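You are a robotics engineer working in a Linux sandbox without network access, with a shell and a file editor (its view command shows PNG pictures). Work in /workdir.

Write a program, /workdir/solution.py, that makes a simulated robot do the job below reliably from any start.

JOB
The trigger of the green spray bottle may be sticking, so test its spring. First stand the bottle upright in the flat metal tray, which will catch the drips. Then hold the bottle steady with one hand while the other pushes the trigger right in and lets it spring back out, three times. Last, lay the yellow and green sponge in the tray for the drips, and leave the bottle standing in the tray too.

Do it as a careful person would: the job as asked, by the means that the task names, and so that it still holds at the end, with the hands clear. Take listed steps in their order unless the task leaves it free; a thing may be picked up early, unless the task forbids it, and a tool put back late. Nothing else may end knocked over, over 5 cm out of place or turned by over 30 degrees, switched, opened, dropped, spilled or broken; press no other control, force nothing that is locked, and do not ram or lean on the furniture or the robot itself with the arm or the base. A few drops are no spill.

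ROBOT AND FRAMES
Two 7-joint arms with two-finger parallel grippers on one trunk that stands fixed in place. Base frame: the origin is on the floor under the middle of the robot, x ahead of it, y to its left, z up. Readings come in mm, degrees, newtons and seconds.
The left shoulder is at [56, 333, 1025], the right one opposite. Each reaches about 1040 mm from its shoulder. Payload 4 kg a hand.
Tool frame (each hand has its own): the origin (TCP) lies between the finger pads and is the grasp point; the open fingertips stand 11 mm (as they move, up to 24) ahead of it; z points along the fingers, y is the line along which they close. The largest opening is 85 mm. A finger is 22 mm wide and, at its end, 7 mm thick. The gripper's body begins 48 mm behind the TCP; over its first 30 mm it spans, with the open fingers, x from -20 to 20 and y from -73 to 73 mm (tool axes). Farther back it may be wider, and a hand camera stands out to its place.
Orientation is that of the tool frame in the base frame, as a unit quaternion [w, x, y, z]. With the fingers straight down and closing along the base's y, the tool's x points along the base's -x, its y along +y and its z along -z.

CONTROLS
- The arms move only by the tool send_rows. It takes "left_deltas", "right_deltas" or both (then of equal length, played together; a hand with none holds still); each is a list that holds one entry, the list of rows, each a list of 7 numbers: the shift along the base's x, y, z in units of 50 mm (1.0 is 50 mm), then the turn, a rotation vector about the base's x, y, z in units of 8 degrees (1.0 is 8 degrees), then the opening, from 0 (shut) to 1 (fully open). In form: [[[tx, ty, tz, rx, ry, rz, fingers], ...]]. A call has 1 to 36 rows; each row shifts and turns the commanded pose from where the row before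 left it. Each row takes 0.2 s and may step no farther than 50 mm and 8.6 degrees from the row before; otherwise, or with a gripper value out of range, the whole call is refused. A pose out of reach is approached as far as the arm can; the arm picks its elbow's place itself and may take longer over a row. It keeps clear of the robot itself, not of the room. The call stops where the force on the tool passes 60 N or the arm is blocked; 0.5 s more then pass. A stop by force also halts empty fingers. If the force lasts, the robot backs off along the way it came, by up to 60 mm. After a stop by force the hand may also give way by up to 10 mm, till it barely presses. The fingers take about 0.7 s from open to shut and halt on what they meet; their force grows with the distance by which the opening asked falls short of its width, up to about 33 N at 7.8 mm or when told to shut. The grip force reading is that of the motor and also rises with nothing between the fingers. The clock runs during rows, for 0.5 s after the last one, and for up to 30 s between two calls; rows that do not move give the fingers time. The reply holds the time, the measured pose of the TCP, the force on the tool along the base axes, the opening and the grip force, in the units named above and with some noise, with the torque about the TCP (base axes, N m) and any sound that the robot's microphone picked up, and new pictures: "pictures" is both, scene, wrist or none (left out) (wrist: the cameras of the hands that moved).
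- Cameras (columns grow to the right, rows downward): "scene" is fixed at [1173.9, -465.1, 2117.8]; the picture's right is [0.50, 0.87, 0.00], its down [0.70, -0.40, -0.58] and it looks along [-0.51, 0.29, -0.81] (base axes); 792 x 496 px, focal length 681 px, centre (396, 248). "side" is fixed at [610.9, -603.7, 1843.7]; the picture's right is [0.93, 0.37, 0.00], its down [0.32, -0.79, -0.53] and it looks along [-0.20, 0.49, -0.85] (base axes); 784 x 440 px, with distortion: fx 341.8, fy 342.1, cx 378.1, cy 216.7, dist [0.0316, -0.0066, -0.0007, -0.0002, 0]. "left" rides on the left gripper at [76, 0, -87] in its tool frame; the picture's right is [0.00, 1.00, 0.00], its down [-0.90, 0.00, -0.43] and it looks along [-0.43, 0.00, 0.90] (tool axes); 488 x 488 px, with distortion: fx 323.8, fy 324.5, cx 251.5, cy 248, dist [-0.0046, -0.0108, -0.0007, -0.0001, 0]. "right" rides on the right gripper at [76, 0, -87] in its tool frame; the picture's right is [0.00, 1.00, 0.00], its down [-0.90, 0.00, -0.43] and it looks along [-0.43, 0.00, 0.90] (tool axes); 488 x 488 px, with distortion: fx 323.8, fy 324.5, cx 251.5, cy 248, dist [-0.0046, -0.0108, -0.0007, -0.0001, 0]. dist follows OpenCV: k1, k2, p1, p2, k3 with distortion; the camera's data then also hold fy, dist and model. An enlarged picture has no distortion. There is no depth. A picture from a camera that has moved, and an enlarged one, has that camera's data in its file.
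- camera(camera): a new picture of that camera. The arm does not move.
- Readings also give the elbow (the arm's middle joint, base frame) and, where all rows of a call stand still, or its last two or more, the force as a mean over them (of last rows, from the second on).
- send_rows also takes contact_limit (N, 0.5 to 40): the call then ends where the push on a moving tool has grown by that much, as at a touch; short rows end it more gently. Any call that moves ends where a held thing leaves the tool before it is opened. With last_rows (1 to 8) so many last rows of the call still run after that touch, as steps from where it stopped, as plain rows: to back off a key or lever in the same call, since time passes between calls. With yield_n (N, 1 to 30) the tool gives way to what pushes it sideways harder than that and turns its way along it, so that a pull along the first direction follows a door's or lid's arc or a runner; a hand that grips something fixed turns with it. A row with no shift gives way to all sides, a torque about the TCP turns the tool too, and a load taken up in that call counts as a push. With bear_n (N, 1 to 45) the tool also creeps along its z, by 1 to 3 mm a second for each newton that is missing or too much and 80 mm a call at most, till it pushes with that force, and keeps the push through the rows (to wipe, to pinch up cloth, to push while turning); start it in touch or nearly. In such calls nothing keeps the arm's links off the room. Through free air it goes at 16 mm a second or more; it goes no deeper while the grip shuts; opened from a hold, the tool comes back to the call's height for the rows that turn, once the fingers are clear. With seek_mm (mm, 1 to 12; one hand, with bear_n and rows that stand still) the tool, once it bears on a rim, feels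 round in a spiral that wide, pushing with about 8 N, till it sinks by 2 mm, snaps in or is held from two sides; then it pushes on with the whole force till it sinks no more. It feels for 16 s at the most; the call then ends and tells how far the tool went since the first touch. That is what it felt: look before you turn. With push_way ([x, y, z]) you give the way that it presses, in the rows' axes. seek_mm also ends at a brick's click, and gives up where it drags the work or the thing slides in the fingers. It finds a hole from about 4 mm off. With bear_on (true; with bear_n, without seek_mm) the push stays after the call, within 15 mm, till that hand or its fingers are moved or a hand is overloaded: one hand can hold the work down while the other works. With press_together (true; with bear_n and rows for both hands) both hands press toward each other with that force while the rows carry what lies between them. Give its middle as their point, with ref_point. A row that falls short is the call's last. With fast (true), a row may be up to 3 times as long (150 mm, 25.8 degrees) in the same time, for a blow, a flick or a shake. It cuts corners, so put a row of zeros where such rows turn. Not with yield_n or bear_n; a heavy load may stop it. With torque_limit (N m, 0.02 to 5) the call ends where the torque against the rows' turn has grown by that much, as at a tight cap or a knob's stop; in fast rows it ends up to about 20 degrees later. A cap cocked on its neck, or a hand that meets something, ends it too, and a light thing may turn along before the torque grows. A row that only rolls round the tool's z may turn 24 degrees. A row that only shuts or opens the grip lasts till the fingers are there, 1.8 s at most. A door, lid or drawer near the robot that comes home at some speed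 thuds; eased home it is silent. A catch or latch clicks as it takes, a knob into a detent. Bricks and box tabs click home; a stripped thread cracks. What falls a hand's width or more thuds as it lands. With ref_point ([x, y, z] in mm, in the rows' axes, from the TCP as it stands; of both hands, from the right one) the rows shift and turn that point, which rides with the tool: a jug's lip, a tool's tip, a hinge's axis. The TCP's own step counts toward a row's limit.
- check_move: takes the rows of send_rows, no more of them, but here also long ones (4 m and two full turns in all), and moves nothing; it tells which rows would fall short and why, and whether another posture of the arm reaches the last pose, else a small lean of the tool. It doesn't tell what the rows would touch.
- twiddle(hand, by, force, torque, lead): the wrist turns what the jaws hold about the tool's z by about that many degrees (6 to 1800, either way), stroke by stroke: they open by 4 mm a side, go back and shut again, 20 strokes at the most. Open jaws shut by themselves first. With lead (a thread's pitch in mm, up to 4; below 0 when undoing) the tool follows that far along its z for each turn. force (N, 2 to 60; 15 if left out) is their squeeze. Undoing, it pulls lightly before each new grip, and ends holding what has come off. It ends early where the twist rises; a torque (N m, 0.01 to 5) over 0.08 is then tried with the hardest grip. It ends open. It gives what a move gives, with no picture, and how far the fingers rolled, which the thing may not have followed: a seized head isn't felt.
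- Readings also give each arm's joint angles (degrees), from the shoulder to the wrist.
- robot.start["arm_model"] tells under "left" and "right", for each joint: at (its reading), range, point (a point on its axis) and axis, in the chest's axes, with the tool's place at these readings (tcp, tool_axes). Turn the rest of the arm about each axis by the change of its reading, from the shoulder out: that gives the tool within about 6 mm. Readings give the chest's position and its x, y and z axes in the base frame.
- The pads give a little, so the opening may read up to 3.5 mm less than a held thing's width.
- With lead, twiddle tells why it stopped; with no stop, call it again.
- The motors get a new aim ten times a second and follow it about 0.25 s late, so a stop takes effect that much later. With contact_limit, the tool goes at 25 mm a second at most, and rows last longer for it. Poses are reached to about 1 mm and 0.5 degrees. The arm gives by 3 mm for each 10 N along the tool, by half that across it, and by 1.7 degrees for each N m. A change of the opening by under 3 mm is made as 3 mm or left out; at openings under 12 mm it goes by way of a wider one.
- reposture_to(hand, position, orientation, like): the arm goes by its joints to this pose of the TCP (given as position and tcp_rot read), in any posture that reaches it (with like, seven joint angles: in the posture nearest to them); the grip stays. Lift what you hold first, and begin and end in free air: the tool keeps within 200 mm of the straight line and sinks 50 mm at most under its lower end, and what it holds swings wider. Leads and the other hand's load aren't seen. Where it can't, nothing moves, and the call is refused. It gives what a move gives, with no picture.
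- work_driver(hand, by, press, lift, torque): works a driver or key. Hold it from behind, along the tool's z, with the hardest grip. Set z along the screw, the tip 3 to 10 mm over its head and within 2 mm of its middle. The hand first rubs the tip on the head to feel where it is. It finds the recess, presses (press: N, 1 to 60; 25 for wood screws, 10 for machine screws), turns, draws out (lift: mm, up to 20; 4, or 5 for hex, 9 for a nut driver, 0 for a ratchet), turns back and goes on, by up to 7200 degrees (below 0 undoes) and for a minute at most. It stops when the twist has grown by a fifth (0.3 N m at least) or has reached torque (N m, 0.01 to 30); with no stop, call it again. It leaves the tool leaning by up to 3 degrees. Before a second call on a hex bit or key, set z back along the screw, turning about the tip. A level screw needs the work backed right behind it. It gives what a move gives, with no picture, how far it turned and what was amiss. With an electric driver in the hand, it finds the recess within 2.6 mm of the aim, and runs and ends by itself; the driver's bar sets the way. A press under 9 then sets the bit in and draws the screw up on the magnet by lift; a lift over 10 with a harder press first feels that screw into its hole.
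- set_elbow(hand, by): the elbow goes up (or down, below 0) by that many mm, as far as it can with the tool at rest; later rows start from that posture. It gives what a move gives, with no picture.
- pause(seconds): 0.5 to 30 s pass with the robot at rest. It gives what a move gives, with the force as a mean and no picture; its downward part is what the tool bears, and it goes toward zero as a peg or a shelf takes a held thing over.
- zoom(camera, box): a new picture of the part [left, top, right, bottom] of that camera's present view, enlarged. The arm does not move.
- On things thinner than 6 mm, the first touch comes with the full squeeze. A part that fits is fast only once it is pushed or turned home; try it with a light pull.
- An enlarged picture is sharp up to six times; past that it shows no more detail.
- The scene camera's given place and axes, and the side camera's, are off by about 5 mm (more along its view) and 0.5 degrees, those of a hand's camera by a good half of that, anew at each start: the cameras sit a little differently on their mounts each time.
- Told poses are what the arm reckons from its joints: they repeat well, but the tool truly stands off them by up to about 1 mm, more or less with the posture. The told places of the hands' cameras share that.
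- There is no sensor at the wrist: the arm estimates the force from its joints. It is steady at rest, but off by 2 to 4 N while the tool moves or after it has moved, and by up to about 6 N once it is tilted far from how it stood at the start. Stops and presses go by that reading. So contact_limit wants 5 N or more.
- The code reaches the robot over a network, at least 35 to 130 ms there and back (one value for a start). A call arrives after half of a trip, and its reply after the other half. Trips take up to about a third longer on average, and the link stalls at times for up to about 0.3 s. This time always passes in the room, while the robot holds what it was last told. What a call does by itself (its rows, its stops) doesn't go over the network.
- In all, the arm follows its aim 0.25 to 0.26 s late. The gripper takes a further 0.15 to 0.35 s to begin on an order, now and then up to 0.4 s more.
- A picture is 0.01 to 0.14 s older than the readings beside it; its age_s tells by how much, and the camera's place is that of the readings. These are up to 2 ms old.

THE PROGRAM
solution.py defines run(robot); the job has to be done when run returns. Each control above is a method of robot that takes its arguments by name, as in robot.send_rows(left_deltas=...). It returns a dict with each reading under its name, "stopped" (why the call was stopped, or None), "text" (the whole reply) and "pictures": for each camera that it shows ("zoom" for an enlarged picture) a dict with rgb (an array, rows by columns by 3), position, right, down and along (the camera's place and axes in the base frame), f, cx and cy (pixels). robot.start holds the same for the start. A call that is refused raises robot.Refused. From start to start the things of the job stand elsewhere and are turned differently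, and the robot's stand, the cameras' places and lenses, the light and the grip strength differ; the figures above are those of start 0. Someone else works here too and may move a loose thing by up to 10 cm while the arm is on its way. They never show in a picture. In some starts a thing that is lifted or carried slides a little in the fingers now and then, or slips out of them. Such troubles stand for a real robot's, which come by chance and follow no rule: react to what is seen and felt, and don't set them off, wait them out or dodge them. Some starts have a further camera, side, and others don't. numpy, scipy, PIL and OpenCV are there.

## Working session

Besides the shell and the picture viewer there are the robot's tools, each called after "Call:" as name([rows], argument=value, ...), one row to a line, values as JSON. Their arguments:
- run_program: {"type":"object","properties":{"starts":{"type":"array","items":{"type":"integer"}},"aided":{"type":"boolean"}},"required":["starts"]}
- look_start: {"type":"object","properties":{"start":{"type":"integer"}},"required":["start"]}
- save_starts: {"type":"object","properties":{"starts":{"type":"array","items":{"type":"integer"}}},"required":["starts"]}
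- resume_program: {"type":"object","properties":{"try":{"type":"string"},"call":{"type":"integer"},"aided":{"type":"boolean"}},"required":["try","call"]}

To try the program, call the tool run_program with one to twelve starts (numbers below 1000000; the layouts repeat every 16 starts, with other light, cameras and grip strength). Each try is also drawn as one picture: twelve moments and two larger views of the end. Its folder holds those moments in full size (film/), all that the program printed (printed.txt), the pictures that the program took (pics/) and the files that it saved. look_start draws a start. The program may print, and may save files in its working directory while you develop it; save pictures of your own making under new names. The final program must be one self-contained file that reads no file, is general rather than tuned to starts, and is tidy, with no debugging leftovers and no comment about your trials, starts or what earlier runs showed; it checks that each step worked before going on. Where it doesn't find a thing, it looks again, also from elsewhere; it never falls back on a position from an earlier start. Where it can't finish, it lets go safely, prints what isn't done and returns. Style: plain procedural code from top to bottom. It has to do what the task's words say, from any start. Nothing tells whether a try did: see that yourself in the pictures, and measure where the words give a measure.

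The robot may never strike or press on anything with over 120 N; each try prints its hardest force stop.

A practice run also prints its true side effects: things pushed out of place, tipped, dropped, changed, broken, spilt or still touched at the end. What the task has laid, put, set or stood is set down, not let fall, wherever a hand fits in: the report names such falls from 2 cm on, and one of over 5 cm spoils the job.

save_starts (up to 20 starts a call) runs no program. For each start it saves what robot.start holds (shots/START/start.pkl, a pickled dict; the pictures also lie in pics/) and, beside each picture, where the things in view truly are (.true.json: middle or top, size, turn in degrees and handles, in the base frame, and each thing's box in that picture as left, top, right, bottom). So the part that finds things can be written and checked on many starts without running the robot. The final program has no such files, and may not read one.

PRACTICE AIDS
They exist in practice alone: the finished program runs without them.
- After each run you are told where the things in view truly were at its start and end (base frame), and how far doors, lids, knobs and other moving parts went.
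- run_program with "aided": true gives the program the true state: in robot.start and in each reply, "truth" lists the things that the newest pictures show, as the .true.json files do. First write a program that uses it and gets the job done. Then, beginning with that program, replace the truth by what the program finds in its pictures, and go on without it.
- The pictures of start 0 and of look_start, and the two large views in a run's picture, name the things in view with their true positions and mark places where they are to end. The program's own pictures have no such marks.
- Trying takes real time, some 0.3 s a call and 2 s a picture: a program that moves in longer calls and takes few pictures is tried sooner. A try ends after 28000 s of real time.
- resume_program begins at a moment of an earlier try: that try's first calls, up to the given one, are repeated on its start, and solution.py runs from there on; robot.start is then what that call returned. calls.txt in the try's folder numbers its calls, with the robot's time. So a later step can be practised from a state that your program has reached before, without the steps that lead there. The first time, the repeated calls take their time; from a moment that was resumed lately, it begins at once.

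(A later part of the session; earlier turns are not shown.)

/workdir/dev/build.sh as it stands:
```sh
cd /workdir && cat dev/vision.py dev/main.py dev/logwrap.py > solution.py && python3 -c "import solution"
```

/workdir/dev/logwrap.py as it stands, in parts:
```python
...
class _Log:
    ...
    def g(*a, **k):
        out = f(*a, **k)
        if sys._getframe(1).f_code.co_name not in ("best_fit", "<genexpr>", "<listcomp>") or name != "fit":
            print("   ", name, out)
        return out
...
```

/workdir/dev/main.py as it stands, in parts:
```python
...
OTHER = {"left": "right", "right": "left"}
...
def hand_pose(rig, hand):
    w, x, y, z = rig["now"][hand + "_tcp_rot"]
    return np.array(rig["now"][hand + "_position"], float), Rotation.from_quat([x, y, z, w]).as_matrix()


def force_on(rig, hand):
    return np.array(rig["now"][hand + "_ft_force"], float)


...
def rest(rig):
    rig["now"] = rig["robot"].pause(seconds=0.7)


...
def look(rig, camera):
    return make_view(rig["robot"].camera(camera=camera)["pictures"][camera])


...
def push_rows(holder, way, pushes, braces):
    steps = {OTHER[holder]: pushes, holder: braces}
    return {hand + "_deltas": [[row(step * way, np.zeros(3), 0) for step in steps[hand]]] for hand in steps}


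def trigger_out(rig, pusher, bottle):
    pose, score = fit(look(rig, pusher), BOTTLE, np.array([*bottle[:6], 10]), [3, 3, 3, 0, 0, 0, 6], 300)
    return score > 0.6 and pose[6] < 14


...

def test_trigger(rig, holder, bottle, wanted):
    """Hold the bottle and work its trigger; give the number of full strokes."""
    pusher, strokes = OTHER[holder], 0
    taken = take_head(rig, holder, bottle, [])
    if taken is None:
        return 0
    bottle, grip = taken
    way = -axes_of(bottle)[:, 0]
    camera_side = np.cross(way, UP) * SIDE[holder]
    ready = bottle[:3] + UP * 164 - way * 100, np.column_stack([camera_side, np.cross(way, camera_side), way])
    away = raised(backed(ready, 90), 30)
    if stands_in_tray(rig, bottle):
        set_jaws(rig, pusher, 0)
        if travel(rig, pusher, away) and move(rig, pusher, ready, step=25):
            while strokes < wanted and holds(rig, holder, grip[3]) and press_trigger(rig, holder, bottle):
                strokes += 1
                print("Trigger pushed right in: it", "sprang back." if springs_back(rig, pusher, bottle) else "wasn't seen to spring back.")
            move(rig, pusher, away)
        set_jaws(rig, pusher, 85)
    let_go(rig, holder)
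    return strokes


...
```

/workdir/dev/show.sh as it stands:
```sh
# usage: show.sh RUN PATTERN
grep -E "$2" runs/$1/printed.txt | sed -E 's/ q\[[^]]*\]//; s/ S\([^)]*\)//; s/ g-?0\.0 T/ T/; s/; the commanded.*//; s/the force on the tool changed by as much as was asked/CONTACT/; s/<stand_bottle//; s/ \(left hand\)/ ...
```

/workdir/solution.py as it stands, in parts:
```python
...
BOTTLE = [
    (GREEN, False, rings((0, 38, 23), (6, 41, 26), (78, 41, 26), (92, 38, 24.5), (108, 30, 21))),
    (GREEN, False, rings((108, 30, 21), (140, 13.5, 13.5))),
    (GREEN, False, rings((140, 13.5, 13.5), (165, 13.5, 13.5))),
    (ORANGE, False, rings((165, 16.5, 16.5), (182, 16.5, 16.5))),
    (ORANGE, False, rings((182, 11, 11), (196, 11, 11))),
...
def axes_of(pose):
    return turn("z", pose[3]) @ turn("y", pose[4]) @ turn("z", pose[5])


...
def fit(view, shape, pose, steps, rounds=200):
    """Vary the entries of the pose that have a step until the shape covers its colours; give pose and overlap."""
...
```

```bash
cd /workdir; grep -n -i -E "trigger|fit" runs/021_start52/printed.txt | tail -60
```

```text
17:#19 camera left refit_bottle<take_head B(558,506,860 -7 t0) g-0.0 T(532,80 -90) S(612,-269,876)
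18:    fit (array([558.7, 505.2, 860. ,  -7.2,   0. ,   0. ,   0. ]), 0.8976389261103235)
21:#22 camera left refit_bottle<take_head B(558,506,860 -7 t0) g-0.0 T(532,80 -90) S(612,-269,876)
22:    fit (array([559.7, 506.6, 860. ,  -7.2,   0. ,   0. ,   0. ]), 0.8636680803703447)
46:    fit (array([552. , 493.3, 884.1, 269.7,  89.8,  89.8,   0. ]), 0.8824783318650853)
76:#97 camera left refit_bottle<take_head B(545,498,860 61 t0) g-0.0 T(532,80 -90) S(612,-269,876)
77:    fit (array([544.1, 498.3, 860. ,  61.2,   0. ,   0. ,   0. ]), 0.8625563076693524)
80:#100 camera left refit_bottle<take_head B(545,498,860 61 t0) g-0.0 T(532,80 -90) S(612,-269,876)
81:    fit (array([546.4, 498.2, 860. ,  62.7,   0. ,   0. ,   0. ]), 0.8685865921865066)
113:#133 camera left refit_bottle<stand_bottle B(539,161,864 -91 t0) g-0.0 T(532,80 -90) S(612,-269,876)
114:    fit (array([538.3, 160.1, 864. , 268.9,   0. ,   0. ,   0. ]), 0.7928533746314057)
118:#139 camera left refit_bottle<take_head B(539,161,864 -91 t0) g-0.0 T(532,80 -90) S(612,-269,876)
119:    fit (array([539. , 160.1, 864. , 268.6,   0. ,   0. ,   0. ]), 0.800721935258263)
122:#142 camera left refit_bottle<take_head B(539,161,864 -91 t0) g-0.0 T(532,80 -90) S(612,-269,876)
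123:    fit (array([541.3, 159.1, 864. , 267.1,   0. ,   0. ,   0. ]), 0.8465329173160236)
125:#144 t157.5 set_jaws<test_trigger<do_job r [364, -69, 1260] w0.0 g27.0 F[-2.4, 0.6, 0.1] q[45, -14, 3, 92, 2, 63, -2] B(538,161,864 -91 t0) g-0.0 T(532,80 -90) S(612,-269,876) 
126:#146 t161.4 move<travel<test_trigger r [534, -29, 1059] w0.0 g26.9 F[-2.5, -0.4, -5.7] q[14, 46, 24, 103, -98, 105, 56] B(538,161,864 -91 t0) g-0.0 T(532,80 -90) S(612,-269,876) 
127:#147 t163.6 move<test_trigger<do_job r [537, 59, 1028] w0.0 g26.4 F[-2.2, -1.6, -4.2] q[19, 50, 15, 101, -105, 94, 58] B(538,161,864 -91 t0) g-0.0 T(532,80 -90) S(612,-269,876) 
146:#166 camera right trigger_out<press_trigger B(540,164,864 -90 t0) g20.0 T(532,80 -90) S(612,-269,876)
147:    fit (array([540.5, 164.6, 861.6, 268.6,   0. ,   0. ,  25.4]), 0.8632176669001858)
149:#168 camera right trigger_out<springs_back B(538,161,864 -91 t0) g-0.0 T(532,80 -90) S(612,-269,876)
150:    fit (array([539.6, 156.9, 859.4, 268.6,   0. ,   0. ,   3.1]), 0.9048975481188375)
151:Trigger pushed right in: it sprang back.
161:#178 camera right trigger_out<press_trigger B(538,162,864 -90 t1) g0.0 T(532,80 -90) S(612,-269,876)
162:    fit (array([538. , 162.6, 861.7, 268.6,   0. ,   0. ,  13.4]), 0.857251083290154)
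164:#180 t189.9 move<test_trigger<do_job r [534, -30, 1058] w0.0 g26.4 F[-0.4, 0.4, -3.6] q[11, 46, 19, 103, -96, 102, 57] B(537,161,864 -91 t0) g-0.0 T(532,80 -90) S(612,-269,876) 
165:#181 t191.9 set_jaws<test_trigger<do_job r [534, -30, 1058] w85.0 g0.2 F[-0.7, 0.2, -3.6] q[11, 46, 19, 103, -96, 102, 57] B(537,161,864 -91 t0) g-0.0 T(532,80 -90) S(612,-269,876) 
166:#182 t193.5 set_jaws<let_go<test_trigger l [538, 160, 1050] w85.0 g0.0 F[-0.5, 2.0, -0.7] q[-3, 33, -42, 68, 22, 86, 55] B(538,160,864 -90 t0) g-0.0 T(532,80 -90) S(612,-269,876) 
167:#183 t195.1 move<let_go<test_trigger l [538, 160, 1131] w85.0 g0.1 F[1.8, -1.5, -0.3] q[0, 32, -42, 54, 22, 100, 58] B(538,160,864 -90 t0) g-0.0 T(532,80 -90) S(612,-269,876) 
177:#196 camera left refit_bottle<take_head B(538,160,864 -90 t0) g-0.0 T(532,80 -90) S(612,-269,876)
178:    fit (array([537.7, 159. , 864. , 268.5,   0. ,   0. ,   0. ]), 0.781914691988027)
181:#199 camera left refit_bottle<take_head B(538,160,864 -90 t0) g-0.0 T(532,80 -90) S(612,-269,876)
182:    fit (array([540.2, 158.4, 864. , 267.1,   0. ,   0. ,   0. ]), 0.8482096961222136)
184:#201 t220.6 set_jaws<test_trigger<do_job r [364, -68, 1260] w0.0 g26.5 F[-0.6, 0.7, -0.3] q[45, -14, 3, 92, 2, 63, -1] B(538,160,864 -90 t0) g-0.0 T(532,80 -90) S(612,-269,876) 
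185:#203 t223.9 move<travel<test_trigger r [534, -32, 1058] w0.0 g26.6 F[-2.3, -1.0, -4.5] q[14, 46, 23, 103, -98, 105, 56] B(538,160,864 -90 t0) g-0.0 T(532,80 -90) S(612,-269,876) 
186:#204 t226.0 move<test_trigger<do_job r [534, 58, 1028] w0.0 g26.3 F[-2.0, -0.5, -3.7] q[19, 49, 15, 102, -105, 94, 59] B(538,160,864 -90 t0) g-0.0 T(532,80 -90) S(612,-269,876) 
205:#223 camera right trigger_out<press_trigger B(541,163,864 -89 t0) g20.0 T(532,80 -90) S(612,-269,876)
206:    fit (array([541.5, 162.6, 861.2, 268.5,   0. ,   0. ,  25.8]), 0.8649978917421185)
208:#225 camera right trigger_out<springs_back B(538,160,864 -90 t0) g-0.0 T(532,80 -90) S(612,-269,876)
209:    fit (array([539.3, 158.6, 860.2, 268.5,   0. ,   0. ,   1.8]), 0.9163955378331686)
210:Trigger pushed right in: it sprang back.
229:#244 camera right trigger_out<press_trigger B(541,162,864 -89 t0) g20.0 T(532,80 -90) S(612,-269,876)
230:    fit (array([542.2, 161.3, 861.3, 268.5,   0. ,   0. ,  28.9]), 0.866398952261146)
232:#246 camera right trigger_out<springs_back B(538,160,864 -90 t0) g-0.0 T(532,80 -90) S(612,-269,876)
233:    fit (array([538.4, 159. , 860.4, 268.5,   0. ,   0. ,   4.1]), 0.9107739719723319)
234:Trigger pushed right in: it sprang back.
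235:#247 t260.7 move<test_trigger<do_job r [533, -32, 1058] w0.0 g26.1 F[-0.5, 1.1, -5.5] q[11, 46, 19, 103, -96, 102, 57] B(539,160,864 -90 t0) g-0.0 T(532,80 -90) S(612,-269,876) 
236:#248 t262.5 set_jaws<test_trigger<do_job r [533, -32, 1057] w84.6 g0.0 F[-0.5, 1.1, -5.5] q[11, 46, 19, 103, -96, 102, 57] B(539,160,864 -90 t0) g-0.0 T(532,80 -90) S(612,-269,876) 
237:#249 t264.1 set_jaws<let_go<test_trigger l [539, 159, 1051] w84.6 g0.1 F[2.0, 1.8, -0.1] q[26, 28, 10, 70, -5, 83, 76] B(539,160,864 -90 t0) g-0.0 T(532,80 -90) S(612,-269,876) 
238:#250 t265.6 move<let_go<test_trigger l [538, 159, 1131] w84.6 g0.0 F[1.2, 1.4, -0.7] q[25, 28, 10, 55, -4, 98, 75] B(539,160,864 -90 t0) g-0.0 T(532,80 -90) S(612,-269,876) 
251:#265 camera right refit_sponge<take_sponge B(539,160,864 -90 t0) g-0.0 T(532,80 -90) S(612,-269,876)
252:    fit (array([ 611. , -271.5,  876. ,  107.9,    0. ,    0. ,    0. ]), 0.9202465650805927)
254:#267 camera right refit_sponge<take_sponge B(539,160,864 -90 t0) g-0.0 T(532,80 -90) S(612,-269,876)
255:    fit (array([ 612. , -271.5,  876. ,  107.8,    0. ,    0. ,    0. ]), 0.921759334543913)
```

```bash
cd /workdir; sed -n 126,165p runs/021_start52/printed.txt | cut -c1-200
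```

```text
#146 t161.4 move<travel<test_trigger r [534, -29, 1059] w0.0 g26.9 F[-2.5, -0.4, -5.7] q[14, 46, 24, 103, -98, 105, 56] B(538,161,864 -91 t0) g-0.0 T(532,80 -90) S(612,-269,876) 
#147 t163.6 move<test_trigger<do_job r [537, 59, 1028] w0.0 g26.4 F[-2.2, -1.6, -4.2] q[19, 50, 15, 101, -105, 94, 58] B(538,161,864 -91 t0) g-0.0 T(532,80 -90) S(612,-269,876) 
  press g-0.0 F 5.5 L 160.2 R 77.7 w 32.8 
  press g-0.0 F 5.2 L 160.2 R 79.3 w 32.8 
  press g-0.0 F 5.1 L 160.2 R 82.2 w 32.8 
  press g-0.0 F 4.1 L 160.2 R 85.3 w 32.8 
  press g-0.0 F 4.0 L 160.2 R 87.6 w 32.8 
  press g-0.0 F 4.3 L 160.2 R 90.3 w 32.8 
  press g-0.0 F 4.9 L 160.3 R 92.2 w 32.8 
  press g-0.0 F 5.1 L 160.9 R 93.3 w 32.8 
  press g-0.0 F 8.5 L 161.6 R 94.1 w 32.8 
  press g2.3 F 10.5 L 161.5 R 95.8 w 32.8 
  press g4.8 F 13.1 L 161.5 R 97.5 w 32.8 
  press g7.2 F 15.5 L 161.5 R 98.9 w 32.8 
  press g10.2 F 15.6 L 161.3 R 101.1 w 32.8 
  press g13.5 F 14.7 L 161.0 R 103.0 w 32.8 
  press g16.5 F 16.5 L 160.6 R 104.7 w 32.8 
  press g18.3 F 17.1 L 161.1 R 106.5 w 32.8 
  press g20.0 F 18.7 L 161.7 R 108.1 w 32.8 
  press g20.0 F 22.0 L 162.3 R 109.0 w 32.8 
#166 camera right trigger_out<press_trigger B(540,164,864 -90 t0) g20.0 T(532,80 -90) S(612,-269,876)
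    fit (array([540.5, 164.6, 861.6, 268.6,   0. ,   0. ,  25.4]), 0.8632176669001858)
  press g-0.0 F 3.7 L 159.6 R 59.7 w 32.8 
#168 camera right trigger_out<springs_back B(538,161,864 -91 t0) g-0.0 T(532,80 -90) S(612,-269,876)
    fit (array([539.6, 156.9, 859.4, 268.6,   0. ,   0. ,   3.1]), 0.9048975481188375)
Trigger pushed right in: it sprang back.
  press g-0.0 F 5.5 L 160.1 R 77.6 w 32.8 
  press g-0.0 F 5.9 L 160.5 R 79.5 w 32.8 
  press g-0.0 F 3.3 L 159.4 R 82.4 w 32.8 
  press g-0.0 F 5.7 L 159.4 R 85.1 w 32.8 
  press g-0.0 F 5.5 L 159.3 R 87.8 w 32.8 
  press g-0.0 F 3.6 L 159.8 R 90.0 w 32.8 
  press g-0.0 F 3.8 L 160.1 R 92.5 w 32.8 
  press g-0.0 F 7.4 L 160.5 R 92.9 w 32.8 
  press g0.0 F 9.8 L 161.4 R 94.2 w 32.8 
#178 camera right trigger_out<press_trigger B(538,162,864 -90 t1) g0.0 T(532,80 -90) S(612,-269,876)
    fit (array([538. , 162.6, 861.7, 268.6,   0. ,   0. ,  13.4]), 0.857251083290154)
  press g-0.0 F 4.1 L 159.7 R 60.1 w 32.8 
#180 t189.9 move<test_trigger<do_job r [534, -30, 1058] w0.0 g26.4 F[-0.4, 0.4, -3.6] q[11, 46, 19, 103, -96, 102, 57] B(537,161,864 -91 t0) g-0.0 T(532,80 -90) S(612,-269,876) 
#181 t191.9 set_jaws<test_trigger<do_job r [534, -30, 1058] w85.0 g0.2 F[-0.7, 0.2, -3.6] q[11, 46, 19, 103, -96, 102, 57] B(537,161,864 -91 t0) g-0.0 T(532,80 -90) S(612,-269,876) 
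```

```bash
cd /workdir; cat > dev/t9.py <<'EOF'
import sys,re,glob
import numpy as np
rows=[]
for d in sorted(sum((glob.glob(f'/workdir/runs/{a}_start*') for a in sys.argv[1:]),[])):
    L=open(d+'/printed.txt').read().split('\n')
    strokes=[];cur=[]
    for l in L:
        m=re.match(r'  press g(\S+) F (\S+) L (\S+) R (\S+)',l)
        if m and m.group(1)!='?': cur.append([float(x) for x in m.groups()])
        elif 'trigger_out<press_trigger' in l:
            strokes.append(cur);cur=[]
        elif 'springs_back' in l or 'test_trigger' in l: cur=[]
    out=[]
    for s in strokes:
        s=np.array(s)
        if len(s)<5: continue
        gap=s[:,2]-s[:,3]
        closed=gap[0]-gap+18
        i=np.argmax(s[:,0]>0.5); j=np.argmax(s[:,0]>19.5)
        out.append(f'{closed[i-1]:.0f}/{closed[j]:.0f}/{closed[-1]:.0f}(+{len(s)-1-j})')
    print(d.split('/')[-1],out)
EOF
python3 dev/t9.py 012 015 016 017 020 021
```

```text
012_start0 []
012_start13 []
012_start19 []
012_start20 []
015_start21 ['29/43/44(+2)', '28/43/44(+2)', '29/44/44(+1)']
015_start22 ['27/41/41(+2)', '28/42/42(+2)', '27/41/41(+2)']
015_start23 ['32/47/47(+2)', '31/45/45(+1)', '31/45/45(+2)']
015_start24 ['36/50/50(+2)', '35/49/49(+1)', '35/49/49(+2)']
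015_start25 ['30/44/44(+2)', '29/42/43(+2)', '29/43/44(+2)']
015_start26 ['26/40/41(+1)', '26/40/40(+1)', '26/40/40(+1)']
015_start27 ['30/44/43(+2)', '29/43/43(+1)', '29/43/43(+1)']
015_start28 ['31/44/45(+2)', '31/44/45(+2)', '31/44/45(+2)']
015_start29 ['30/43/44(+2)', '30/44/44(+1)', '31/45/45(+2)']
015_start30 ['29/43/43(+1)', '29/43/43(+1)', '28/41/42(+2)']
015_start31 ['30/44/44(+1)', '30/44/44(+1)', '30/44/44(+1)']
015_start32 ['31/44/45(+2)', '31/45/45(+1)', '32/45/46(+1)']
016_start33 ['28/42/42(+2)', '28/42/42(+1)', '28/42/43(+1)']
016_start34 ['27/41/42(+1)', '27/41/42(+1)', '26/40/41(+2)']
016_start35 ['30/43/44(+2)', '30/44/44(+1)', '30/44/44(+2)']
016_start36 ['31/45/45(+1)', '31/45/46(+1)', '31/44/45(+1)']
016_start37 ['30/44/44(+2)', '29/42/43(+1)', '30/43/44(+1)']
016_start38 ['29/43/43(+1)', '28/42/42(+1)', '29/43/43(+1)']
016_start39 ['29/42/43(+1)', '28/42/42(+1)', '28/42/42(+1)']
016_start40 ['33/47/47(+1)', '33/48/48(+1)', '34/49/49(+1)']
017_start41 []
017_start42 ['29/43/43(+1)', '30/43/43(+2)', '30/43/43(+2)']
017_start43 ['29/42/42(+1)', '28/42/42(+1)', '29/42/43(+1)']
017_start44 ['31/45/46(+2)', '31/46/46(+2)', '31/45/45(+1)']
017_start45 ['33/46/46(+1)', '34/47/48(+1)', '33/47/48(+2)']
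017_start46 ['32/46/46(+1)', '31/45/45(+1)', '31/45/45(+1)']
017_start47 ['28/42/43(+1)', '28/42/43(+2)', '28/42/43(+2)']
020_start48 ['28/41/42(+2)', '28/41/42(+2)', '28/41/42(+1)']
020_start49 []
020_start52 ['33/47/47(+1)', '34/48/48(+1)', '33/48/47(+1)']
020_start53 []
020_start56 ['29/44/44(+1)', '29/43/44(+2)', '30/44/45(+2)']
020_start62 ['30/43/44(+2)', '29/43/44(+2)', '30/43/43(+2)']
021_start48 ['28/41/41(+2)', '28/41/42(+2)', '28/41/42(+2)']
021_start52 ['33/47/47(+1)', '33/18/33(+8)', '34/47/48(+2)', '31/45/45(+2)']
021_start53 []
021_start56 ['29/43/44(+2)', '29/43/43(+1)', '29/43/43(+1)']
021_start62 ['30/44/44(+1)', '30/44/44(+2)', '29/43/43(+2)']
```

```bash
cd /workdir; python3 - <<'EOF'
p='dev/main.py'
s=open(p).read()
old=s[s.index('def trigger_out('):s.index('def test_trigger(')]
new='''def trigger_within(rig, pusher, bottle, degrees):
    """Whether the pushing hand's camera shows the trigger less than this far in."""
    pose, score = fit(look(rig, pusher), BOTTLE, np.array([*bottle[:6], 10]), [3, 3, 3, 0, 0, 0, 6], 300)
    return score > 0.6 and pose[6] < degrees


def press_trigger(rig, holder, bottle):
    """Push in small steps, the holder bracing against them, until the trigger is at its stop; then draw back."""
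    pusher, way = OTHER[holder], -axes_of(bottle)[:, 0]
    home, start, unloaded = hand_pose(rig, holder)[0], hand_pose(rig, pusher)[0], force_on(rig, pusher)
    pushed = braced = drift = 0.0
    touch, closed, right_in = None, [], False
    for step in [18.0] + [2.5] * 36:
        brace = 0.0 if touch is None else drift
        rig["now"] = rig["robot"].send_rows(**push_rows(holder, way, [step], [-brace]))
        pushed, braced = pushed + step, braced + brace
        drift = (hand_pose(rig, holder)[0] - home) @ way
        closed.append((hand_pose(rig, pusher)[0] - start) @ way - drift)
        force = (unloaded - force_on(rig, pusher)) @ way
        if braced + drift < 0.7:
            touch = None
        elif touch is None:
            touch = closed[-1]
        right_in = touch is not None and closed[-1] - touch > 9 and closed[-1] - closed[-3] < 1.5
        if right_in or force > 50 or closed[-1] > 58 or rig["now"]["stopped"]:
            break
    seen_short = trigger_within(rig, pusher, bottle, 19)
    rig["now"] = rig["robot"].send_rows(**push_rows(holder, way, [(28 - pushed) / 2] * 2 + [-28], [braced / 2] * 2 + [0]))
    return right_in and not seen_short


def springs_back(rig, pusher, bottle):
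    for _ in range(3):
        if trigger_within(rig, pusher, bottle, 14):
            return True
        rest(rig)
    return False


'''
s=s.replace(old,new)
open(p,'w').write(s)
EOF
sed -i "s/trigger_out/trigger_within/" dev/digest.py dev/t9.py; sh dev/build.sh; wc -l solution.py
```

```text
954 solution.py
```

Call:
run_program(starts=[41,63,64,65,66,67,68,69,70,71,72,73], aided=true)

```text
start 41: the program ran to its end; ended at 191 s after 168 calls; force stops 0; side effects: none; picture: runs/022_start41/film.png
truly, at the start (base frame, mm): small spray bottle middle [557.0, 391.0, 972.0], turned 173.0 degrees; drying tray middle [595.0, -14.0, 869.0], turned -94.0 degrees; small spray bottle trigger middle [588.0, 387.0, 1040.0], turned to -0.0 degrees (shut 0.0, open 20.0); sponge middle [714.0, -443.0, 876.0]
truly, at the end (base frame, mm): small spray bottle middle [569.0, 63.0, 976.0], turned 94.0 degrees; drying tray middle [595.0, -14.0, 869.0], turned -94.0 degrees; small spray bottle trigger middle [571.0, 32.0, 1044.0], turned to -0.0 degrees (shut 0.0, open 20.0); sponge middle [553.0, -90.0, 880.0]
truly, parts that move: small spray bottle trigger turns from 0 (shut) to 20 (open) degrees: -0 at the start, -0 to 20 on the way, -0 at the end; bench burner knob turns from 0 (shut) to 160 (open) degrees: 0 at the start, 0 to 0 on the way, 0 at the end; bench burner spark button slides from 0 (shut) to 6 (open) mm: -0 at the start, -0 to -0 on the way, -0 at the end; dial turns from 0 (shut) to 355 (open) degrees: 0 at the start, 0 to 0 on the way, 0 at the end

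start 63: the program ran to its end; ended at 175 s after 158 calls; force stops 0; side effects: none; picture: runs/022_start63/film.png
truly, at the start (base frame, mm): small spray bottle middle [542.0, 398.0, 972.0], turned 149.0 degrees; drying tray middle [486.0, 80.0, 869.0], turned -90.0 degrees; small spray bottle trigger middle [568.0, 382.0, 1040.0], turned to -0.0 degrees (shut 0.0, open 20.0); sponge middle [545.0, -379.0, 876.0]; wooden spoon middle [651.0, 30.0, 868.0], turned 88.0 degrees
truly, at the end (base frame, mm): small spray bottle middle [516.0, 154.0, 976.0], turned 91.0 degrees; drying tray middle [486.0, 80.0, 869.0], turned -90.0 degrees; small spray bottle trigger middle [517.0, 123.0, 1044.0], turned to -0.0 degrees (shut 0.0, open 20.0); sponge middle [511.0, 3.0, 880.0]
truly, parts that move: small spray bottle trigger turns from 0 (shut) to 20 (open) degrees: -0 at the start, -0 to 20 on the way, -0 at the end; kitchen scale tare button slides from 0 (shut) to 2 (open) mm: -0 at the start, -0 to -0 on the way, -0 at the end; bench burner knob turns from 0 (shut) to 160 (open) degrees: 0 at the start, 0 to 0 on the way, 0 at the end; dial turns from 0 (shut) to 355 (open) degrees: 0 at the start, 0 to 0 on the way, 0 at the end; bench burner spark button slides from 0 (shut) to 6 (open) mm: -0 at the start, -0 to -0 on the way, -0 at the end

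start 64: the program ran to its end; ended at 201 s after 171 calls; force stops 0; side effects: none; picture: runs/022_start64/film.png
truly, at the start (base frame, mm): small spray bottle middle [579.0, 465.0, 972.0], turned -4.0 degrees; drying tray middle [544.0, 80.0, 869.0], turned -90.0 degrees; small spray bottle trigger middle [548.0, 467.0, 1040.0], turned to -0.0 degrees (shut 0.0, open 20.0); sponge middle [556.0, -467.0, 876.0]; wooden spoon middle [709.0, 30.0, 868.0], turned 88.0 degrees; bench burner knob middle [832.0, -172.0, 923.0], turned to 0.0 degrees (shut 0.0, open 160.0)
truly, at the end (base frame, mm): small spray bottle middle [542.0, 161.0, 976.0], turned 90.0 degrees; drying tray middle [544.0, 80.0, 869.0], turned -90.0 degrees; small spray bottle trigger middle [542.0, 130.0, 1044.0], turned to -0.0 degrees (shut 0.0, open 20.0); sponge middle [539.0, 11.0, 880.0]
truly, parts that move: small spray bottle trigger turns from 0 (shut) to 20 (open) degrees: -0 at the start, -0 to 20 on the way, -0 at the end; bench burner knob turns from 0 (shut) to 160 (open) degrees: 0 at the start, 0 to 0 on the way, 0 at the end; kitchen scale tare button slides from 0 (shut) to 2 (open) mm: -0 at the start, -0 to -0 on the way, -0 at the end; bench burner spark button slides from 0 (shut) to 6 (open) mm: -0 at the start, -0 to -0 on the way, -0 at the end; dial turns from 0 (shut) to 355 (open) degrees: 0 at the start, 0 to 0 on the way, 0 at the end

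start 65: the program ran to its end; ended at 187 s after 161 calls; force stops 0; side effects: none; picture: runs/022_start65/film.png
truly, at the start (base frame, mm): small spray bottle middle [499.0, 332.0, 972.0], turned 167.0 degrees; drying tray middle [542.0, -20.0, 869.0], turned -90.0 degrees; small spray bottle trigger middle [529.0, 325.0, 1040.0], turned to -0.0 degrees (shut 0.0, open 20.0); sponge middle [487.0, -399.0, 876.0]
truly, at the end (base frame, mm): small spray bottle middle [540.0, 58.0, 976.0], turned 89.0 degrees; drying tray middle [542.0, -20.0, 869.0], turned -90.0 degrees; small spray bottle trigger middle [539.0, 28.0, 1044.0], turned to -0.0 degrees (shut 0.0, open 20.0); sponge middle [541.0, -97.0, 880.0]
truly, parts that move: small spray bottle trigger turns from 0 (shut) to 20 (open) degrees: -0 at the start, -0 to 20 on the way, -0 at the end; kitchen scale tare button slides from 0 (shut) to 2 (open) mm: -0 at the start, -0 to -0 on the way, -0 at the end; bench burner knob turns from 0 (shut) to 160 (open) degrees: 0 at the start, 0 to 0 on the way, 0 at the end; bench burner spark button slides from 0 (shut) to 6 (open) mm: -0 at the start, -0 to -0 on the way, -0 at the end; dial turns from 0 (shut) to 355 (open) degrees: 0 at the start, 0 to 0 on the way, 0 at the end

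start 66: the program ran to its end; ended at 188 s after 171 calls; force stops 0; side effects: none; picture: runs/022_start66/film.png
truly, at the start (base frame, mm): small spray bottle middle [670.0, 283.0, 972.0], turned -139.0 degrees; drying tray middle [630.0, -7.0, 869.0], turned -90.0 degrees; small spray bottle trigger middle [694.0, 303.0, 1040.0], turned to -0.0 degrees (shut 0.0, open 20.0); sponge middle [707.0, -583.0, 876.0]
truly, at the end (base frame, mm): small spray bottle middle [602.0, 69.0, 976.0], turned 91.0 degrees; drying tray middle [630.0, -7.0, 869.0], turned -90.0 degrees; small spray bottle trigger middle [603.0, 39.0, 1044.0], turned to -0.0 degrees (shut 0.0, open 20.0); sponge middle [599.0, -82.0, 880.0]
truly, parts that move: small spray bottle trigger turns from 0 (shut) to 20 (open) degrees: -0 at the start, -0 to 20 on the way, -0 at the end; kitchen scale tare button slides from 0 (shut) to 2 (open) mm: -0 at the start, -0 to -0 on the way, -0 at the end; bench burner knob turns from 0 (shut) to 160 (open) degrees: 0 at the start, 0 to 0 on the way, 0 at the end; bench burner spark button slides from 0 (shut) to 6 (open) mm: -0 at the start, -0 to -0 on the way, -0 at the end; dial turns from 0 (shut) to 355 (open) degrees: 0 at the start, 0 to 0 on the way, 0 at the end

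start 67: the program ran to its end; ended at 189 s after 171 calls; force stops 0; side effects: none; picture: runs/022_start67/film.png
truly, at the start (base frame, mm): small spray bottle middle [531.0, 462.0, 972.0], turned 144.0 degrees; drying tray middle [548.0, -20.0, 869.0], turned -90.0 degrees; small spray bottle trigger middle [556.0, 444.0, 1040.0], turned to -0.0 degrees (shut 0.0, open 20.0); sponge middle [548.0, -443.0, 876.0]; wooden spoon middle [713.0, -70.0, 868.0], turned 88.0 degrees
truly, at the end (base frame, mm): small spray bottle middle [538.0, 57.0, 976.0], turned 91.0 degrees; drying tray middle [548.0, -20.0, 869.0], turned -90.0 degrees; small spray bottle trigger middle [539.0, 27.0, 1044.0], turned to -0.0 degrees (shut 0.0, open 20.0); sponge middle [539.0, -96.0, 880.0]
truly, parts that move: small spray bottle trigger turns from 0 (shut) to 20 (open) degrees: -0 at the start, -0 to 20 on the way, -0 at the end; kitchen scale tare button slides from 0 (shut) to 2 (open) mm: -0 at the start, -0 to -0 on the way, -0 at the end; bench burner knob turns from 0 (shut) to 160 (open) degrees: 0 at the start, 0 to 0 on the way, 0 at the end; bench burner spark button slides from 0 (shut) to 6 (open) mm: -0 at the start, -0 to -0 on the way, -0 at the end; dial turns from 0 (shut) to 355 (open) degrees: 0 at the start, 0 to 0 on the way, 0 at the end

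start 68: the program ran to its end; ended at 200 s after 167 calls; force stops 0; side effects: none; picture: runs/022_start68/film.png
truly, at the start (base frame, mm): small spray bottle middle [567.0, 505.0, 972.0], turned 173.0 degrees; drying tray middle [532.0, 80.0, 869.0], turned -90.0 degrees; small spray bottle trigger middle [597.0, 501.0, 1040.0], turned to -0.0 degrees (shut 0.0, open 20.0); sponge middle [612.0, -269.0, 876.0]; wooden spoon middle [697.0, 30.0, 868.0], turned 88.0 degrees; bench burner knob middle [832.0, -172.0, 923.0], turned to 0.0 degrees (shut 0.0, open 160.0)
truly, at the end (base frame, mm): small spray bottle middle [540.0, 159.0, 976.0], turned 85.0 degrees; drying tray middle [532.0, 80.0, 869.0], turned -90.0 degrees; small spray bottle trigger middle [538.0, 128.0, 1044.0], turned to -0.0 degrees (shut 0.0, open 20.0); sponge middle [538.0, 5.0, 880.0]
truly, parts that move: small spray bottle trigger turns from 0 (shut) to 20 (open) degrees: -0 at the start, -0 to 20 on the way, -0 at the end; bench burner knob turns from 0 (shut) to 160 (open) degrees: 0 at the start, 0 to 0 on the way, 0 at the end; kitchen scale tare button slides from 0 (shut) to 2 (open) mm: -0 at the start, -0 to -0 on the way, -0 at the end; bench burner spark button slides from 0 (shut) to 6 (open) mm: -0 at the start, -0 to -0 on the way, -0 at the end; dial turns from 0 (shut) to 355 (open) degrees: 0 at the start, 0 to 0 on the way, 0 at the end

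start 69: the program ran to its end; ended at 192 s after 169 calls; force stops 0; side effects: none; picture: runs/022_start69/film.png
truly, at the start (base frame, mm): small spray bottle middle [553.0, 291.0, 972.0], turned 166.0 degrees; drying tray middle [591.0, -20.0, 869.0], turned -90.0 degrees; small spray bottle trigger middle [583.0, 283.0, 1040.0], turned to -0.0 degrees (shut 0.0, open 20.0); sponge middle [597.0, -439.0, 876.0]; wooden spoon middle [756.0, -70.0, 868.0], turned 88.0 degrees
truly, at the end (base frame, mm): small spray bottle middle [559.0, 60.0, 976.0], turned 91.0 degrees; drying tray middle [591.0, -20.0, 869.0], turned -90.0 degrees; small spray bottle trigger middle [560.0, 29.0, 1044.0], turned to -0.0 degrees (shut 0.0, open 20.0); sponge middle [561.0, -92.0, 880.0]
truly, parts that move: small spray bottle trigger turns from 0 (shut) to 20 (open) degrees: -0 at the start, -0 to 20 on the way, -0 at the end; bench burner knob turns from 0 (shut) to 160 (open) degrees: 0 at the start, 0 to 0 on the way, 0 at the end; bench burner spark button slides from 0 (shut) to 6 (open) mm: -0 at the start, -0 to -0 on the way, -0 at the end; dial turns from 0 (shut) to 355 (open) degrees: 0 at the start, 0 to 0 on the way, 0 at the end

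start 70: the program ran to its end; ended at 169 s after 162 calls; force stops 0; side effects: none; picture: runs/022_start70/film.png
truly, at the start (base frame, mm): small spray bottle middle [554.0, 353.0, 972.0], turned 152.0 degrees; drying tray middle [599.0, 80.0, 869.0], turned -90.0 degrees; small spray bottle trigger middle [581.0, 339.0, 1040.0], turned to -0.0 degrees (shut 0.0, open 20.0); sponge middle [647.0, -342.0, 876.0]
truly, at the end (base frame, mm): small spray bottle middle [568.0, 153.0, 976.0], turned 90.0 degrees; drying tray middle [599.0, 80.0, 869.0], turned -90.0 degrees; small spray bottle trigger middle [568.0, 123.0, 1044.0], turned to -0.0 degrees (shut 0.0, open 20.0); sponge middle [566.0, 3.0, 880.0]
truly, parts that move: small spray bottle trigger turns from 0 (shut) to 20 (open) degrees: -0 at the start, -0 to 20 on the way, -0 at the end; bench burner knob turns from 0 (shut) to 160 (open) degrees: 0 at the start, 0 to 0 on the way, 0 at the end; bench burner spark button slides from 0 (shut) to 6 (open) mm: -0 at the start, -0 to -0 on the way, -0 at the end; dial turns from 0 (shut) to 355 (open) degrees: 0 at the start, 0 to 0 on the way, 0 at the end

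start 71: the program ran to its end; ended at 215 s after 184 calls; force stops 0; side effects: none; picture: runs/022_start71/film.png
truly, at the start (base frame, mm): small spray bottle middle [485.0, 518.0, 972.0], turned -83.0 degrees; drying tray middle [537.0, 30.0, 869.0], turned -90.0 degrees; small spray bottle trigger middle [481.0, 549.0, 1040.0], turned to -0.0 degrees (shut 0.0, open 20.0); sponge middle [629.0, -346.0, 876.0]; flour scoop middle [707.0, 320.0, 881.0], turned -86.0 degrees; marker pen middle [727.0, 540.0, 869.0], turned -20.0 degrees; oat tub middle [847.0, 380.0, 945.0], turned -90.0 degrees; wooden spoon middle [702.0, -20.0, 868.0], turned 88.0 degrees; kitchen scale tare button middle [744.0, 660.0, 879.0], slid to -0.0 (shut 0.0, open 2.0)
truly, at the end (base frame, mm): small spray bottle middle [541.0, 104.0, 976.0], turned 88.0 degrees; drying tray middle [537.0, 30.0, 869.0], turned -90.0 degrees; small spray bottle trigger middle [540.0, 73.0, 1044.0], turned to -0.0 degrees (shut 0.0, open 20.0); sponge middle [541.0, -50.0, 880.0]
truly, parts that move: small spray bottle trigger turns from 0 (shut) to 20 (open) degrees: -0 at the start, -0 to 20 on the way, -0 at the end; kitchen scale tare button slides from 0 (shut) to 2 (open) mm: -0 at the start, -0 to -0 on the way, -0 at the end; bench burner knob turns from 0 (shut) to 160 (open) degrees: 0 at the start, 0 to 0 on the way, 0 at the end; bench burner spark button slides from 0 (shut) to 6 (open) mm: -0 at the start, -0 to -0 on the way, -0 at the end; dial turns from 0 (shut) to 355 (open) degrees: 0 at the start, 0 to 0 on the way, 0 at the end

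start 72: the program ran to its end; ended at 229 s after 201 calls; force stops 0; side effects: none; picture: runs/022_start72/film.png
truly, at the start (base frame, mm): small spray bottle middle [573.0, 605.0, 972.0], turned -179.0 degrees; drying tray middle [544.0, 80.0, 869.0], turned -90.0 degrees; small spray bottle trigger middle [603.0, 605.0, 1040.0], turned to -0.0 degrees (shut 0.0, open 20.0); sponge middle [600.0, -317.0, 876.0]; wooden spoon middle [709.0, 30.0, 868.0], turned 88.0 degrees
truly, at the end (base frame, mm): small spray bottle middle [541.0, 157.0, 976.0], turned 83.0 degrees; drying tray middle [544.0, 80.0, 869.0], turned -90.0 degrees; small spray bottle trigger middle [537.0, 126.0, 1044.0], turned to -0.0 degrees (shut 0.0, open 20.0); sponge middle [542.0, 4.0, 880.0]
truly, parts that move: small spray bottle trigger turns from 0 (shut) to 20 (open) degrees: -0 at the start, -0 to 20 on the way, -0 at the end; kitchen scale tare button slides from 0 (shut) to 2 (open) mm: -0 at the start, -0 to -0 on the way, -0 at the end; bench burner knob turns from 0 (shut) to 160 (open) degrees: 0 at the start, 0 to 0 on the way, 0 at the end; bench burner spark button slides from 0 (shut) to 6 (open) mm: -0 at the start, -0 to -0 on the way, -0 at the end; dial turns from 0 (shut) to 355 (open) degrees: 0 at the start, 0 to 0 on the way, 0 at the end

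start 73: the program ran to its end; ended at 195 s after 177 calls; force stops 0; side effects: none; picture: runs/022_start73/film.png
truly, at the start (base frame, mm): small spray bottle middle [557.0, 391.0, 972.0], turned 173.0 degrees; drying tray middle [595.0, -14.0, 869.0], turned -94.0 degrees; small spray bottle trigger middle [588.0, 387.0, 1040.0], turned to -0.0 degrees (shut 0.0, open 20.0); sponge middle [714.0, -443.0, 876.0]; wooden spoon middle [795.0, -11.0, 868.0], turned 88.0 degrees
truly, at the end (base frame, mm): small spray bottle middle [576.0, 65.0, 976.0], turned 91.0 degrees; drying tray middle [595.0, -14.0, 869.0], turned -94.0 degrees; small spray bottle trigger middle [576.0, 34.0, 1044.0], turned to -0.0 degrees (shut 0.0, open 20.0); sponge middle [559.0, -91.0, 880.0]
truly, parts that move: small spray bottle trigger turns from 0 (shut) to 20 (open) degrees: -0 at the start, -0 to 20 on the way, -0 at the end; kitchen scale tare button slides from 0 (shut) to 2 (open) mm: -0 at the start, -0 to -0 on the way, -0 at the end; bench burner knob turns from 0 (shut) to 160 (open) degrees: 0 at the start, 0 to 0 on the way, 0 at the end; bench burner spark button slides from 0 (shut) to 6 (open) mm: -0 at the start, -0 to -0 on the way, -0 at the end; dial turns from 0 (shut) to 355 (open) degrees: 0 at the start, 0 to 0 on the way, 0 at the end
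```

```bash
cd /workdir; python3 dev/digest.py 022; python3 dev/t9.py 022
```

```text
022_start41 pk [20.0, 20.0, 20.0] F 19.9 ang [27, 2, 29, 1, 41, 2] grasps 2 1 #39slide21 | The job is done.
022_start63 pk [20.0, 20.0, 20.0] F 16.6 ang [40, 2, 28, 1, 25, 1] grasps 2 1 #35slide19 | The job is done.
022_start64 pk [20.0, 20.0, 20.0] F 22.4 ang [22, 1, 42, 1, 31, 0] grasps 2 1 #38slide18 | The job is done.
022_start65 pk [20.0, 20.0, 20.0] F 19.3 ang [28, 2, 25, 1, 28, 1] grasps 2 1 #33slide23 | The job is done.
022_start66 pk [20.0, 20.0, 20.0] F 29.5 ang [39, 4, 43, 3, 40, 3] grasps 2 1 #34slide19 | The job is done.
022_start67 pk [20.0, 20.0, 20.0] F 28.9 ang [40, 1, 43, 3, 41, 3] grasps 2 1 #42slide21 | The job is done.
022_start68 pk [20.0, 20.0, 20.0] F 18.5 ang [29, 1, 28, 2, 28, 4] grasps 2 1 #39slide19 #44slide5 | The job is done.
022_start69 pk [20.0, 20.0, 20.0] F 22.1 ang [30, 5, 33, 5, 28, 4] grasps 2 1 #36slide19 | The job is done.
022_start70 pk [20.0, 20.0, 20.0] F 22.3 ang [31, 2, 27, 3, 30, 2] grasps 2 1 #34slide18 | The job is done.
022_start71 pk [20.0, 20.0, 20.0] F 29.5 ang [27, 0, 28, 2, 31, 1] grasps 2 1 #42slide6 #43slide18 | The job is done.
022_start72 pk [20.0, 20.0, 20.0] F 24.0 ang [42, 3, 40, 4, 31, 5] grasps 3 1 #33slide19 #68slide6 #69slide18 | The job is done.
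022_start73 pk [20.0, 20.0, 20.0] F 20.8 ang [27, 3, 30, 4, 37, 5] grasps 2 1 #40slide19 | The job is done.
022_start41 ['30/44/44(+1)', '30/44/44(+1)', '30/44/44(+1)']
022_start63 ['30/43/44(+2)', '30/43/43(+1)', '30/43/43(+1)']
022_start64 ['32/47/48(+2)', '33/47/48(+2)', '32/47/47(+1)']
022_start65 ['31/45/46(+1)', '32/46/46(+1)', '32/46/46(+1)']
022_start66 ['31/45/46(+2)', '31/45/45(+1)', '31/45/45(+1)']
022_start67 ['31/44/44(+2)', '31/44/45(+1)', '30/43/44(+1)']
022_start68 ['33/47/47(+1)', '34/47/48(+1)', '33/47/46(+1)']
022_start69 ['31/45/45(+2)', '32/46/46(+1)', '32/46/47(+1)']
022_start70 ['30/43/43(+1)', '30/44/44(+1)', '31/45/45(+1)']
022_start71 ['32/46/46(+1)', '32/45/45(+1)', '32/46/46(+2)']
022_start72 ['34/47/48(+2)', '33/47/48(+1)', '33/47/48(+1)']
022_start73 ['35/49/49(+2)', '34/48/48(+1)', '35/49/50(+2)']
```

```bash
cd /workdir; sh dev/show.sh 022_start72 "^#(2[0-9]|3[0-9]|4[0-9]|5[0-9]|6[0-9]|7[0-2]) " | cut -c1-150
```

```text
#20 t29.2 move<take_head l [569, 606, 1116] w85.1 g0.1 F[-1.4, -1.4, -1.3] B(565,605,860 1 t0) T(544,80 -90) 
#21 t33.4 move<take_head l [568, 608, 1048] w85.1 g0.0 F[0.0, -1.5, -2.1] B(565,605,860 1 t0) T(544,80 -90) 
#22 camera left refit_bottle<take_head B(565,605,860 1 t0) T(544,80 -90)
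#23 t35.4 set_jaws<take_head l [568, 607, 1048] w32.8 g30.6 F[0.3, -2.4, -1.2] B(565,607,860 1 t1) T(544,80 -90) 
#24 t36.5 move<do_job l [568, 606, 1066] w32.8 g30.8 F[-1.8, -3.0, -7.4] B(564,606,878 0 t1) T(544,80 -90) 
#26 t38.0 rest<carry r [367, -66, 1260] w85.1 g0.0 F[0.1, 2.9, -1.2] B(564,606,879 0 t1) T(544,80 -90) 
#27 t40.0 move<carry l [565, 580, 1067] w32.8 g30.4 F[-2.6, -1.9, -7.4] B(562,580,879 0 t1) T(544,80 -90) stopped in row 3: CONTACT
#28 t41.8 move<carry l [562, 551, 1067] w32.8 g30.3 F[-1.3, -0.7, -7.2] B(560,551,880 0 t1) T(544,80 -90) 
#29 t43.6 move<carry l [559, 523, 1068] w32.8 g30.9 F[-1.0, -2.0, -7.1] B(556,523,880 0 t1) T(544,80 -90) 
#30 t45.3 move<carry l [557, 497, 1066] w32.8 g30.9 F[0.1, 0.8, -7.8] B(554,496,879 0 t1) T(544,80 -90) 
#31 t47.0 move<carry l [554, 468, 1068] w32.8 g31.1 F[-0.8, -0.8, -8.0] B(550,468,880 0 t0) T(544,80 -90) 
#32 t48.8 move<carry l [551, 440, 1066] w32.8 g30.9 F[-0.7, 0.9, -6.4] B(548,440,879 0 t1) T(544,80 -90) 
#33 t50.4 move<carry l [550, 427, 1069] w24.0 g30.6 F[-1.5, -2.2, -6.9] B(547,428,860 1 t0) T(544,80 -90) stopped in row 3: CONTACT
#34 t51.8 rest<carry r [367, -66, 1260] w85.1 g0.0 F[-0.2, 2.8, -1.0] B(547,428,863 1 t1) T(544,80 -90) 
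#35 t52.9 move<lower l [550, 427, 1068] w24.0 g30.5 F[-1.7, -2.5, -6.4] B(547,428,860 1 t0) T(544,80 -90) stopped in row 3: CONTACT
#36 t54.4 set_jaws<let_go l [550, 426, 1068] w85.1 g0.1 F[-1.9, -1.1, -1.1] B(548,429,860 1 t0) T(544,80 -90) 
#37 t56.0 move<let_go l [550, 427, 1148] w85.1 g0.0 F[-0.9, -1.2, -2.0] B(548,429,860 1 t0) T(544,80 -90) 
#39 t57.1 move<travel l [550, 367, 1148] w85.1 g0.0 F[0.4, -1.3, -2.2] B(548,429,860 1 t0) T(544,80 -90) 
#40 camera left refit_bottle B(548,429,860 1 t0) T(544,80 -90)
#41 camera right locate_tray B(548,429,860 1 t0) T(544,80 -90)
#49 t59.4 move<take_head l [552, 370, 1127] w85.1 g0.0 F[-1.1, -1.7, -1.1] B(548,429,860 1 t0) T(544,80 -90) 
#50 camera left refit_bottle<take_head B(548,429,860 1 t0) T(544,80 -90)
#51 t60.7 move<take_head l [551, 431, 1116] w85.1 g0.0 F[-0.9, -2.6, -1.7] B(548,429,860 1 t0) T(544,80 -90) 
#52 t64.1 move<take_head l [551, 430, 1048] w85.1 g0.0 F[0.2, -0.6, 0.0] B(548,429,860 1 t0) T(544,80 -90) 
#53 camera left refit_bottle<take_head B(548,429,860 1 t0) T(544,80 -90)
#54 t66.0 set_jaws<take_head l [551, 429, 1048] w32.8 g30.9 F[0.8, -1.4, 0.0] B(548,430,860 1 t0) T(544,80 -90) 
#55 t67.0 move<do_job l [552, 430, 1067] w32.8 g30.1 F[0.1, -0.3, -6.6] B(549,431,879 1 t1) T(544,80 -90) 
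#57 t68.5 rest<carry r [367, -67, 1260] w85.1 g0.1 F[0.7, 2.5, -2.0] B(549,431,879 1 t1) T(544,80 -90) 
#58 t70.1 move<carry l [549, 405, 1067] w32.8 g31.3 F[0.2, 0.3, -8.6] B(545,406,879 1 t1) T(544,80 -90) 
#59 t71.8 move<carry l [546, 380, 1068] w32.8 g30.5 F[0.1, 0.3, -7.6] B(542,380,880 0 t0) T(544,80 -90) 
#60 t73.4 move<carry l [543, 356, 1067] w32.8 g31.1 F[-1.2, 0.6, -6.6] B(540,356,879 0 t0) T(544,80 -90) 
#61 t75.1 move<carry l [540, 330, 1068] w32.8 g30.8 F[0.8, 0.1, -7.5] B(536,330,880 0 t1) T(544,80 -90) 
#62 camera right stand_bottle<do_job B(536,330,880 0 t1) T(544,80 -90)
#64 t76.8 rest<carry r [367, -67, 1260] w85.1 g0.0 F[0.7, 2.8, -1.9] B(536,330,880 0 t1) T(544,80 -90) 
#65 t78.8 move<carry l [540, 303, 1087] w32.8 g30.4 F[0.3, -0.5, -9.1] B(537,303,899 -1 t1) T(544,80 -90) 
#66 t80.5 move<carry l [540, 276, 1087] w32.8 g30.6 F[-0.1, 1.9, -7.2] B(536,276,899 0 t1) T(544,80 -90) 
#67 t82.2 move<carry l [540, 249, 1087] w32.8 g30.6 F[-1.1, -0.5, -7.4] B(536,250,899 0 t0) T(544,80 -90) 
#68 t84.0 move<carry l [540, 221, 1085] w32.8 g30.3 F[-0.6, -0.5, -6.8] B(537,223,893 -5 t0) T(544,80 -90) 
#69 t85.9 move<carry l [540, 194, 1067] w32.8 g31.1 F[0.2, -0.2, -6.6] B(537,195,875 -5 t1) T(544,80 -90) 
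#70 t87.6 move<carry l [540, 168, 1067] w32.8 g31.1 F[-0.3, -0.9, -7.4] B(537,168,875 -5 t1) T(544,80 -90) 
#71 camera right stand_bottle<do_job B(537,169,875 -5 t1) T(544,80 -90)
```

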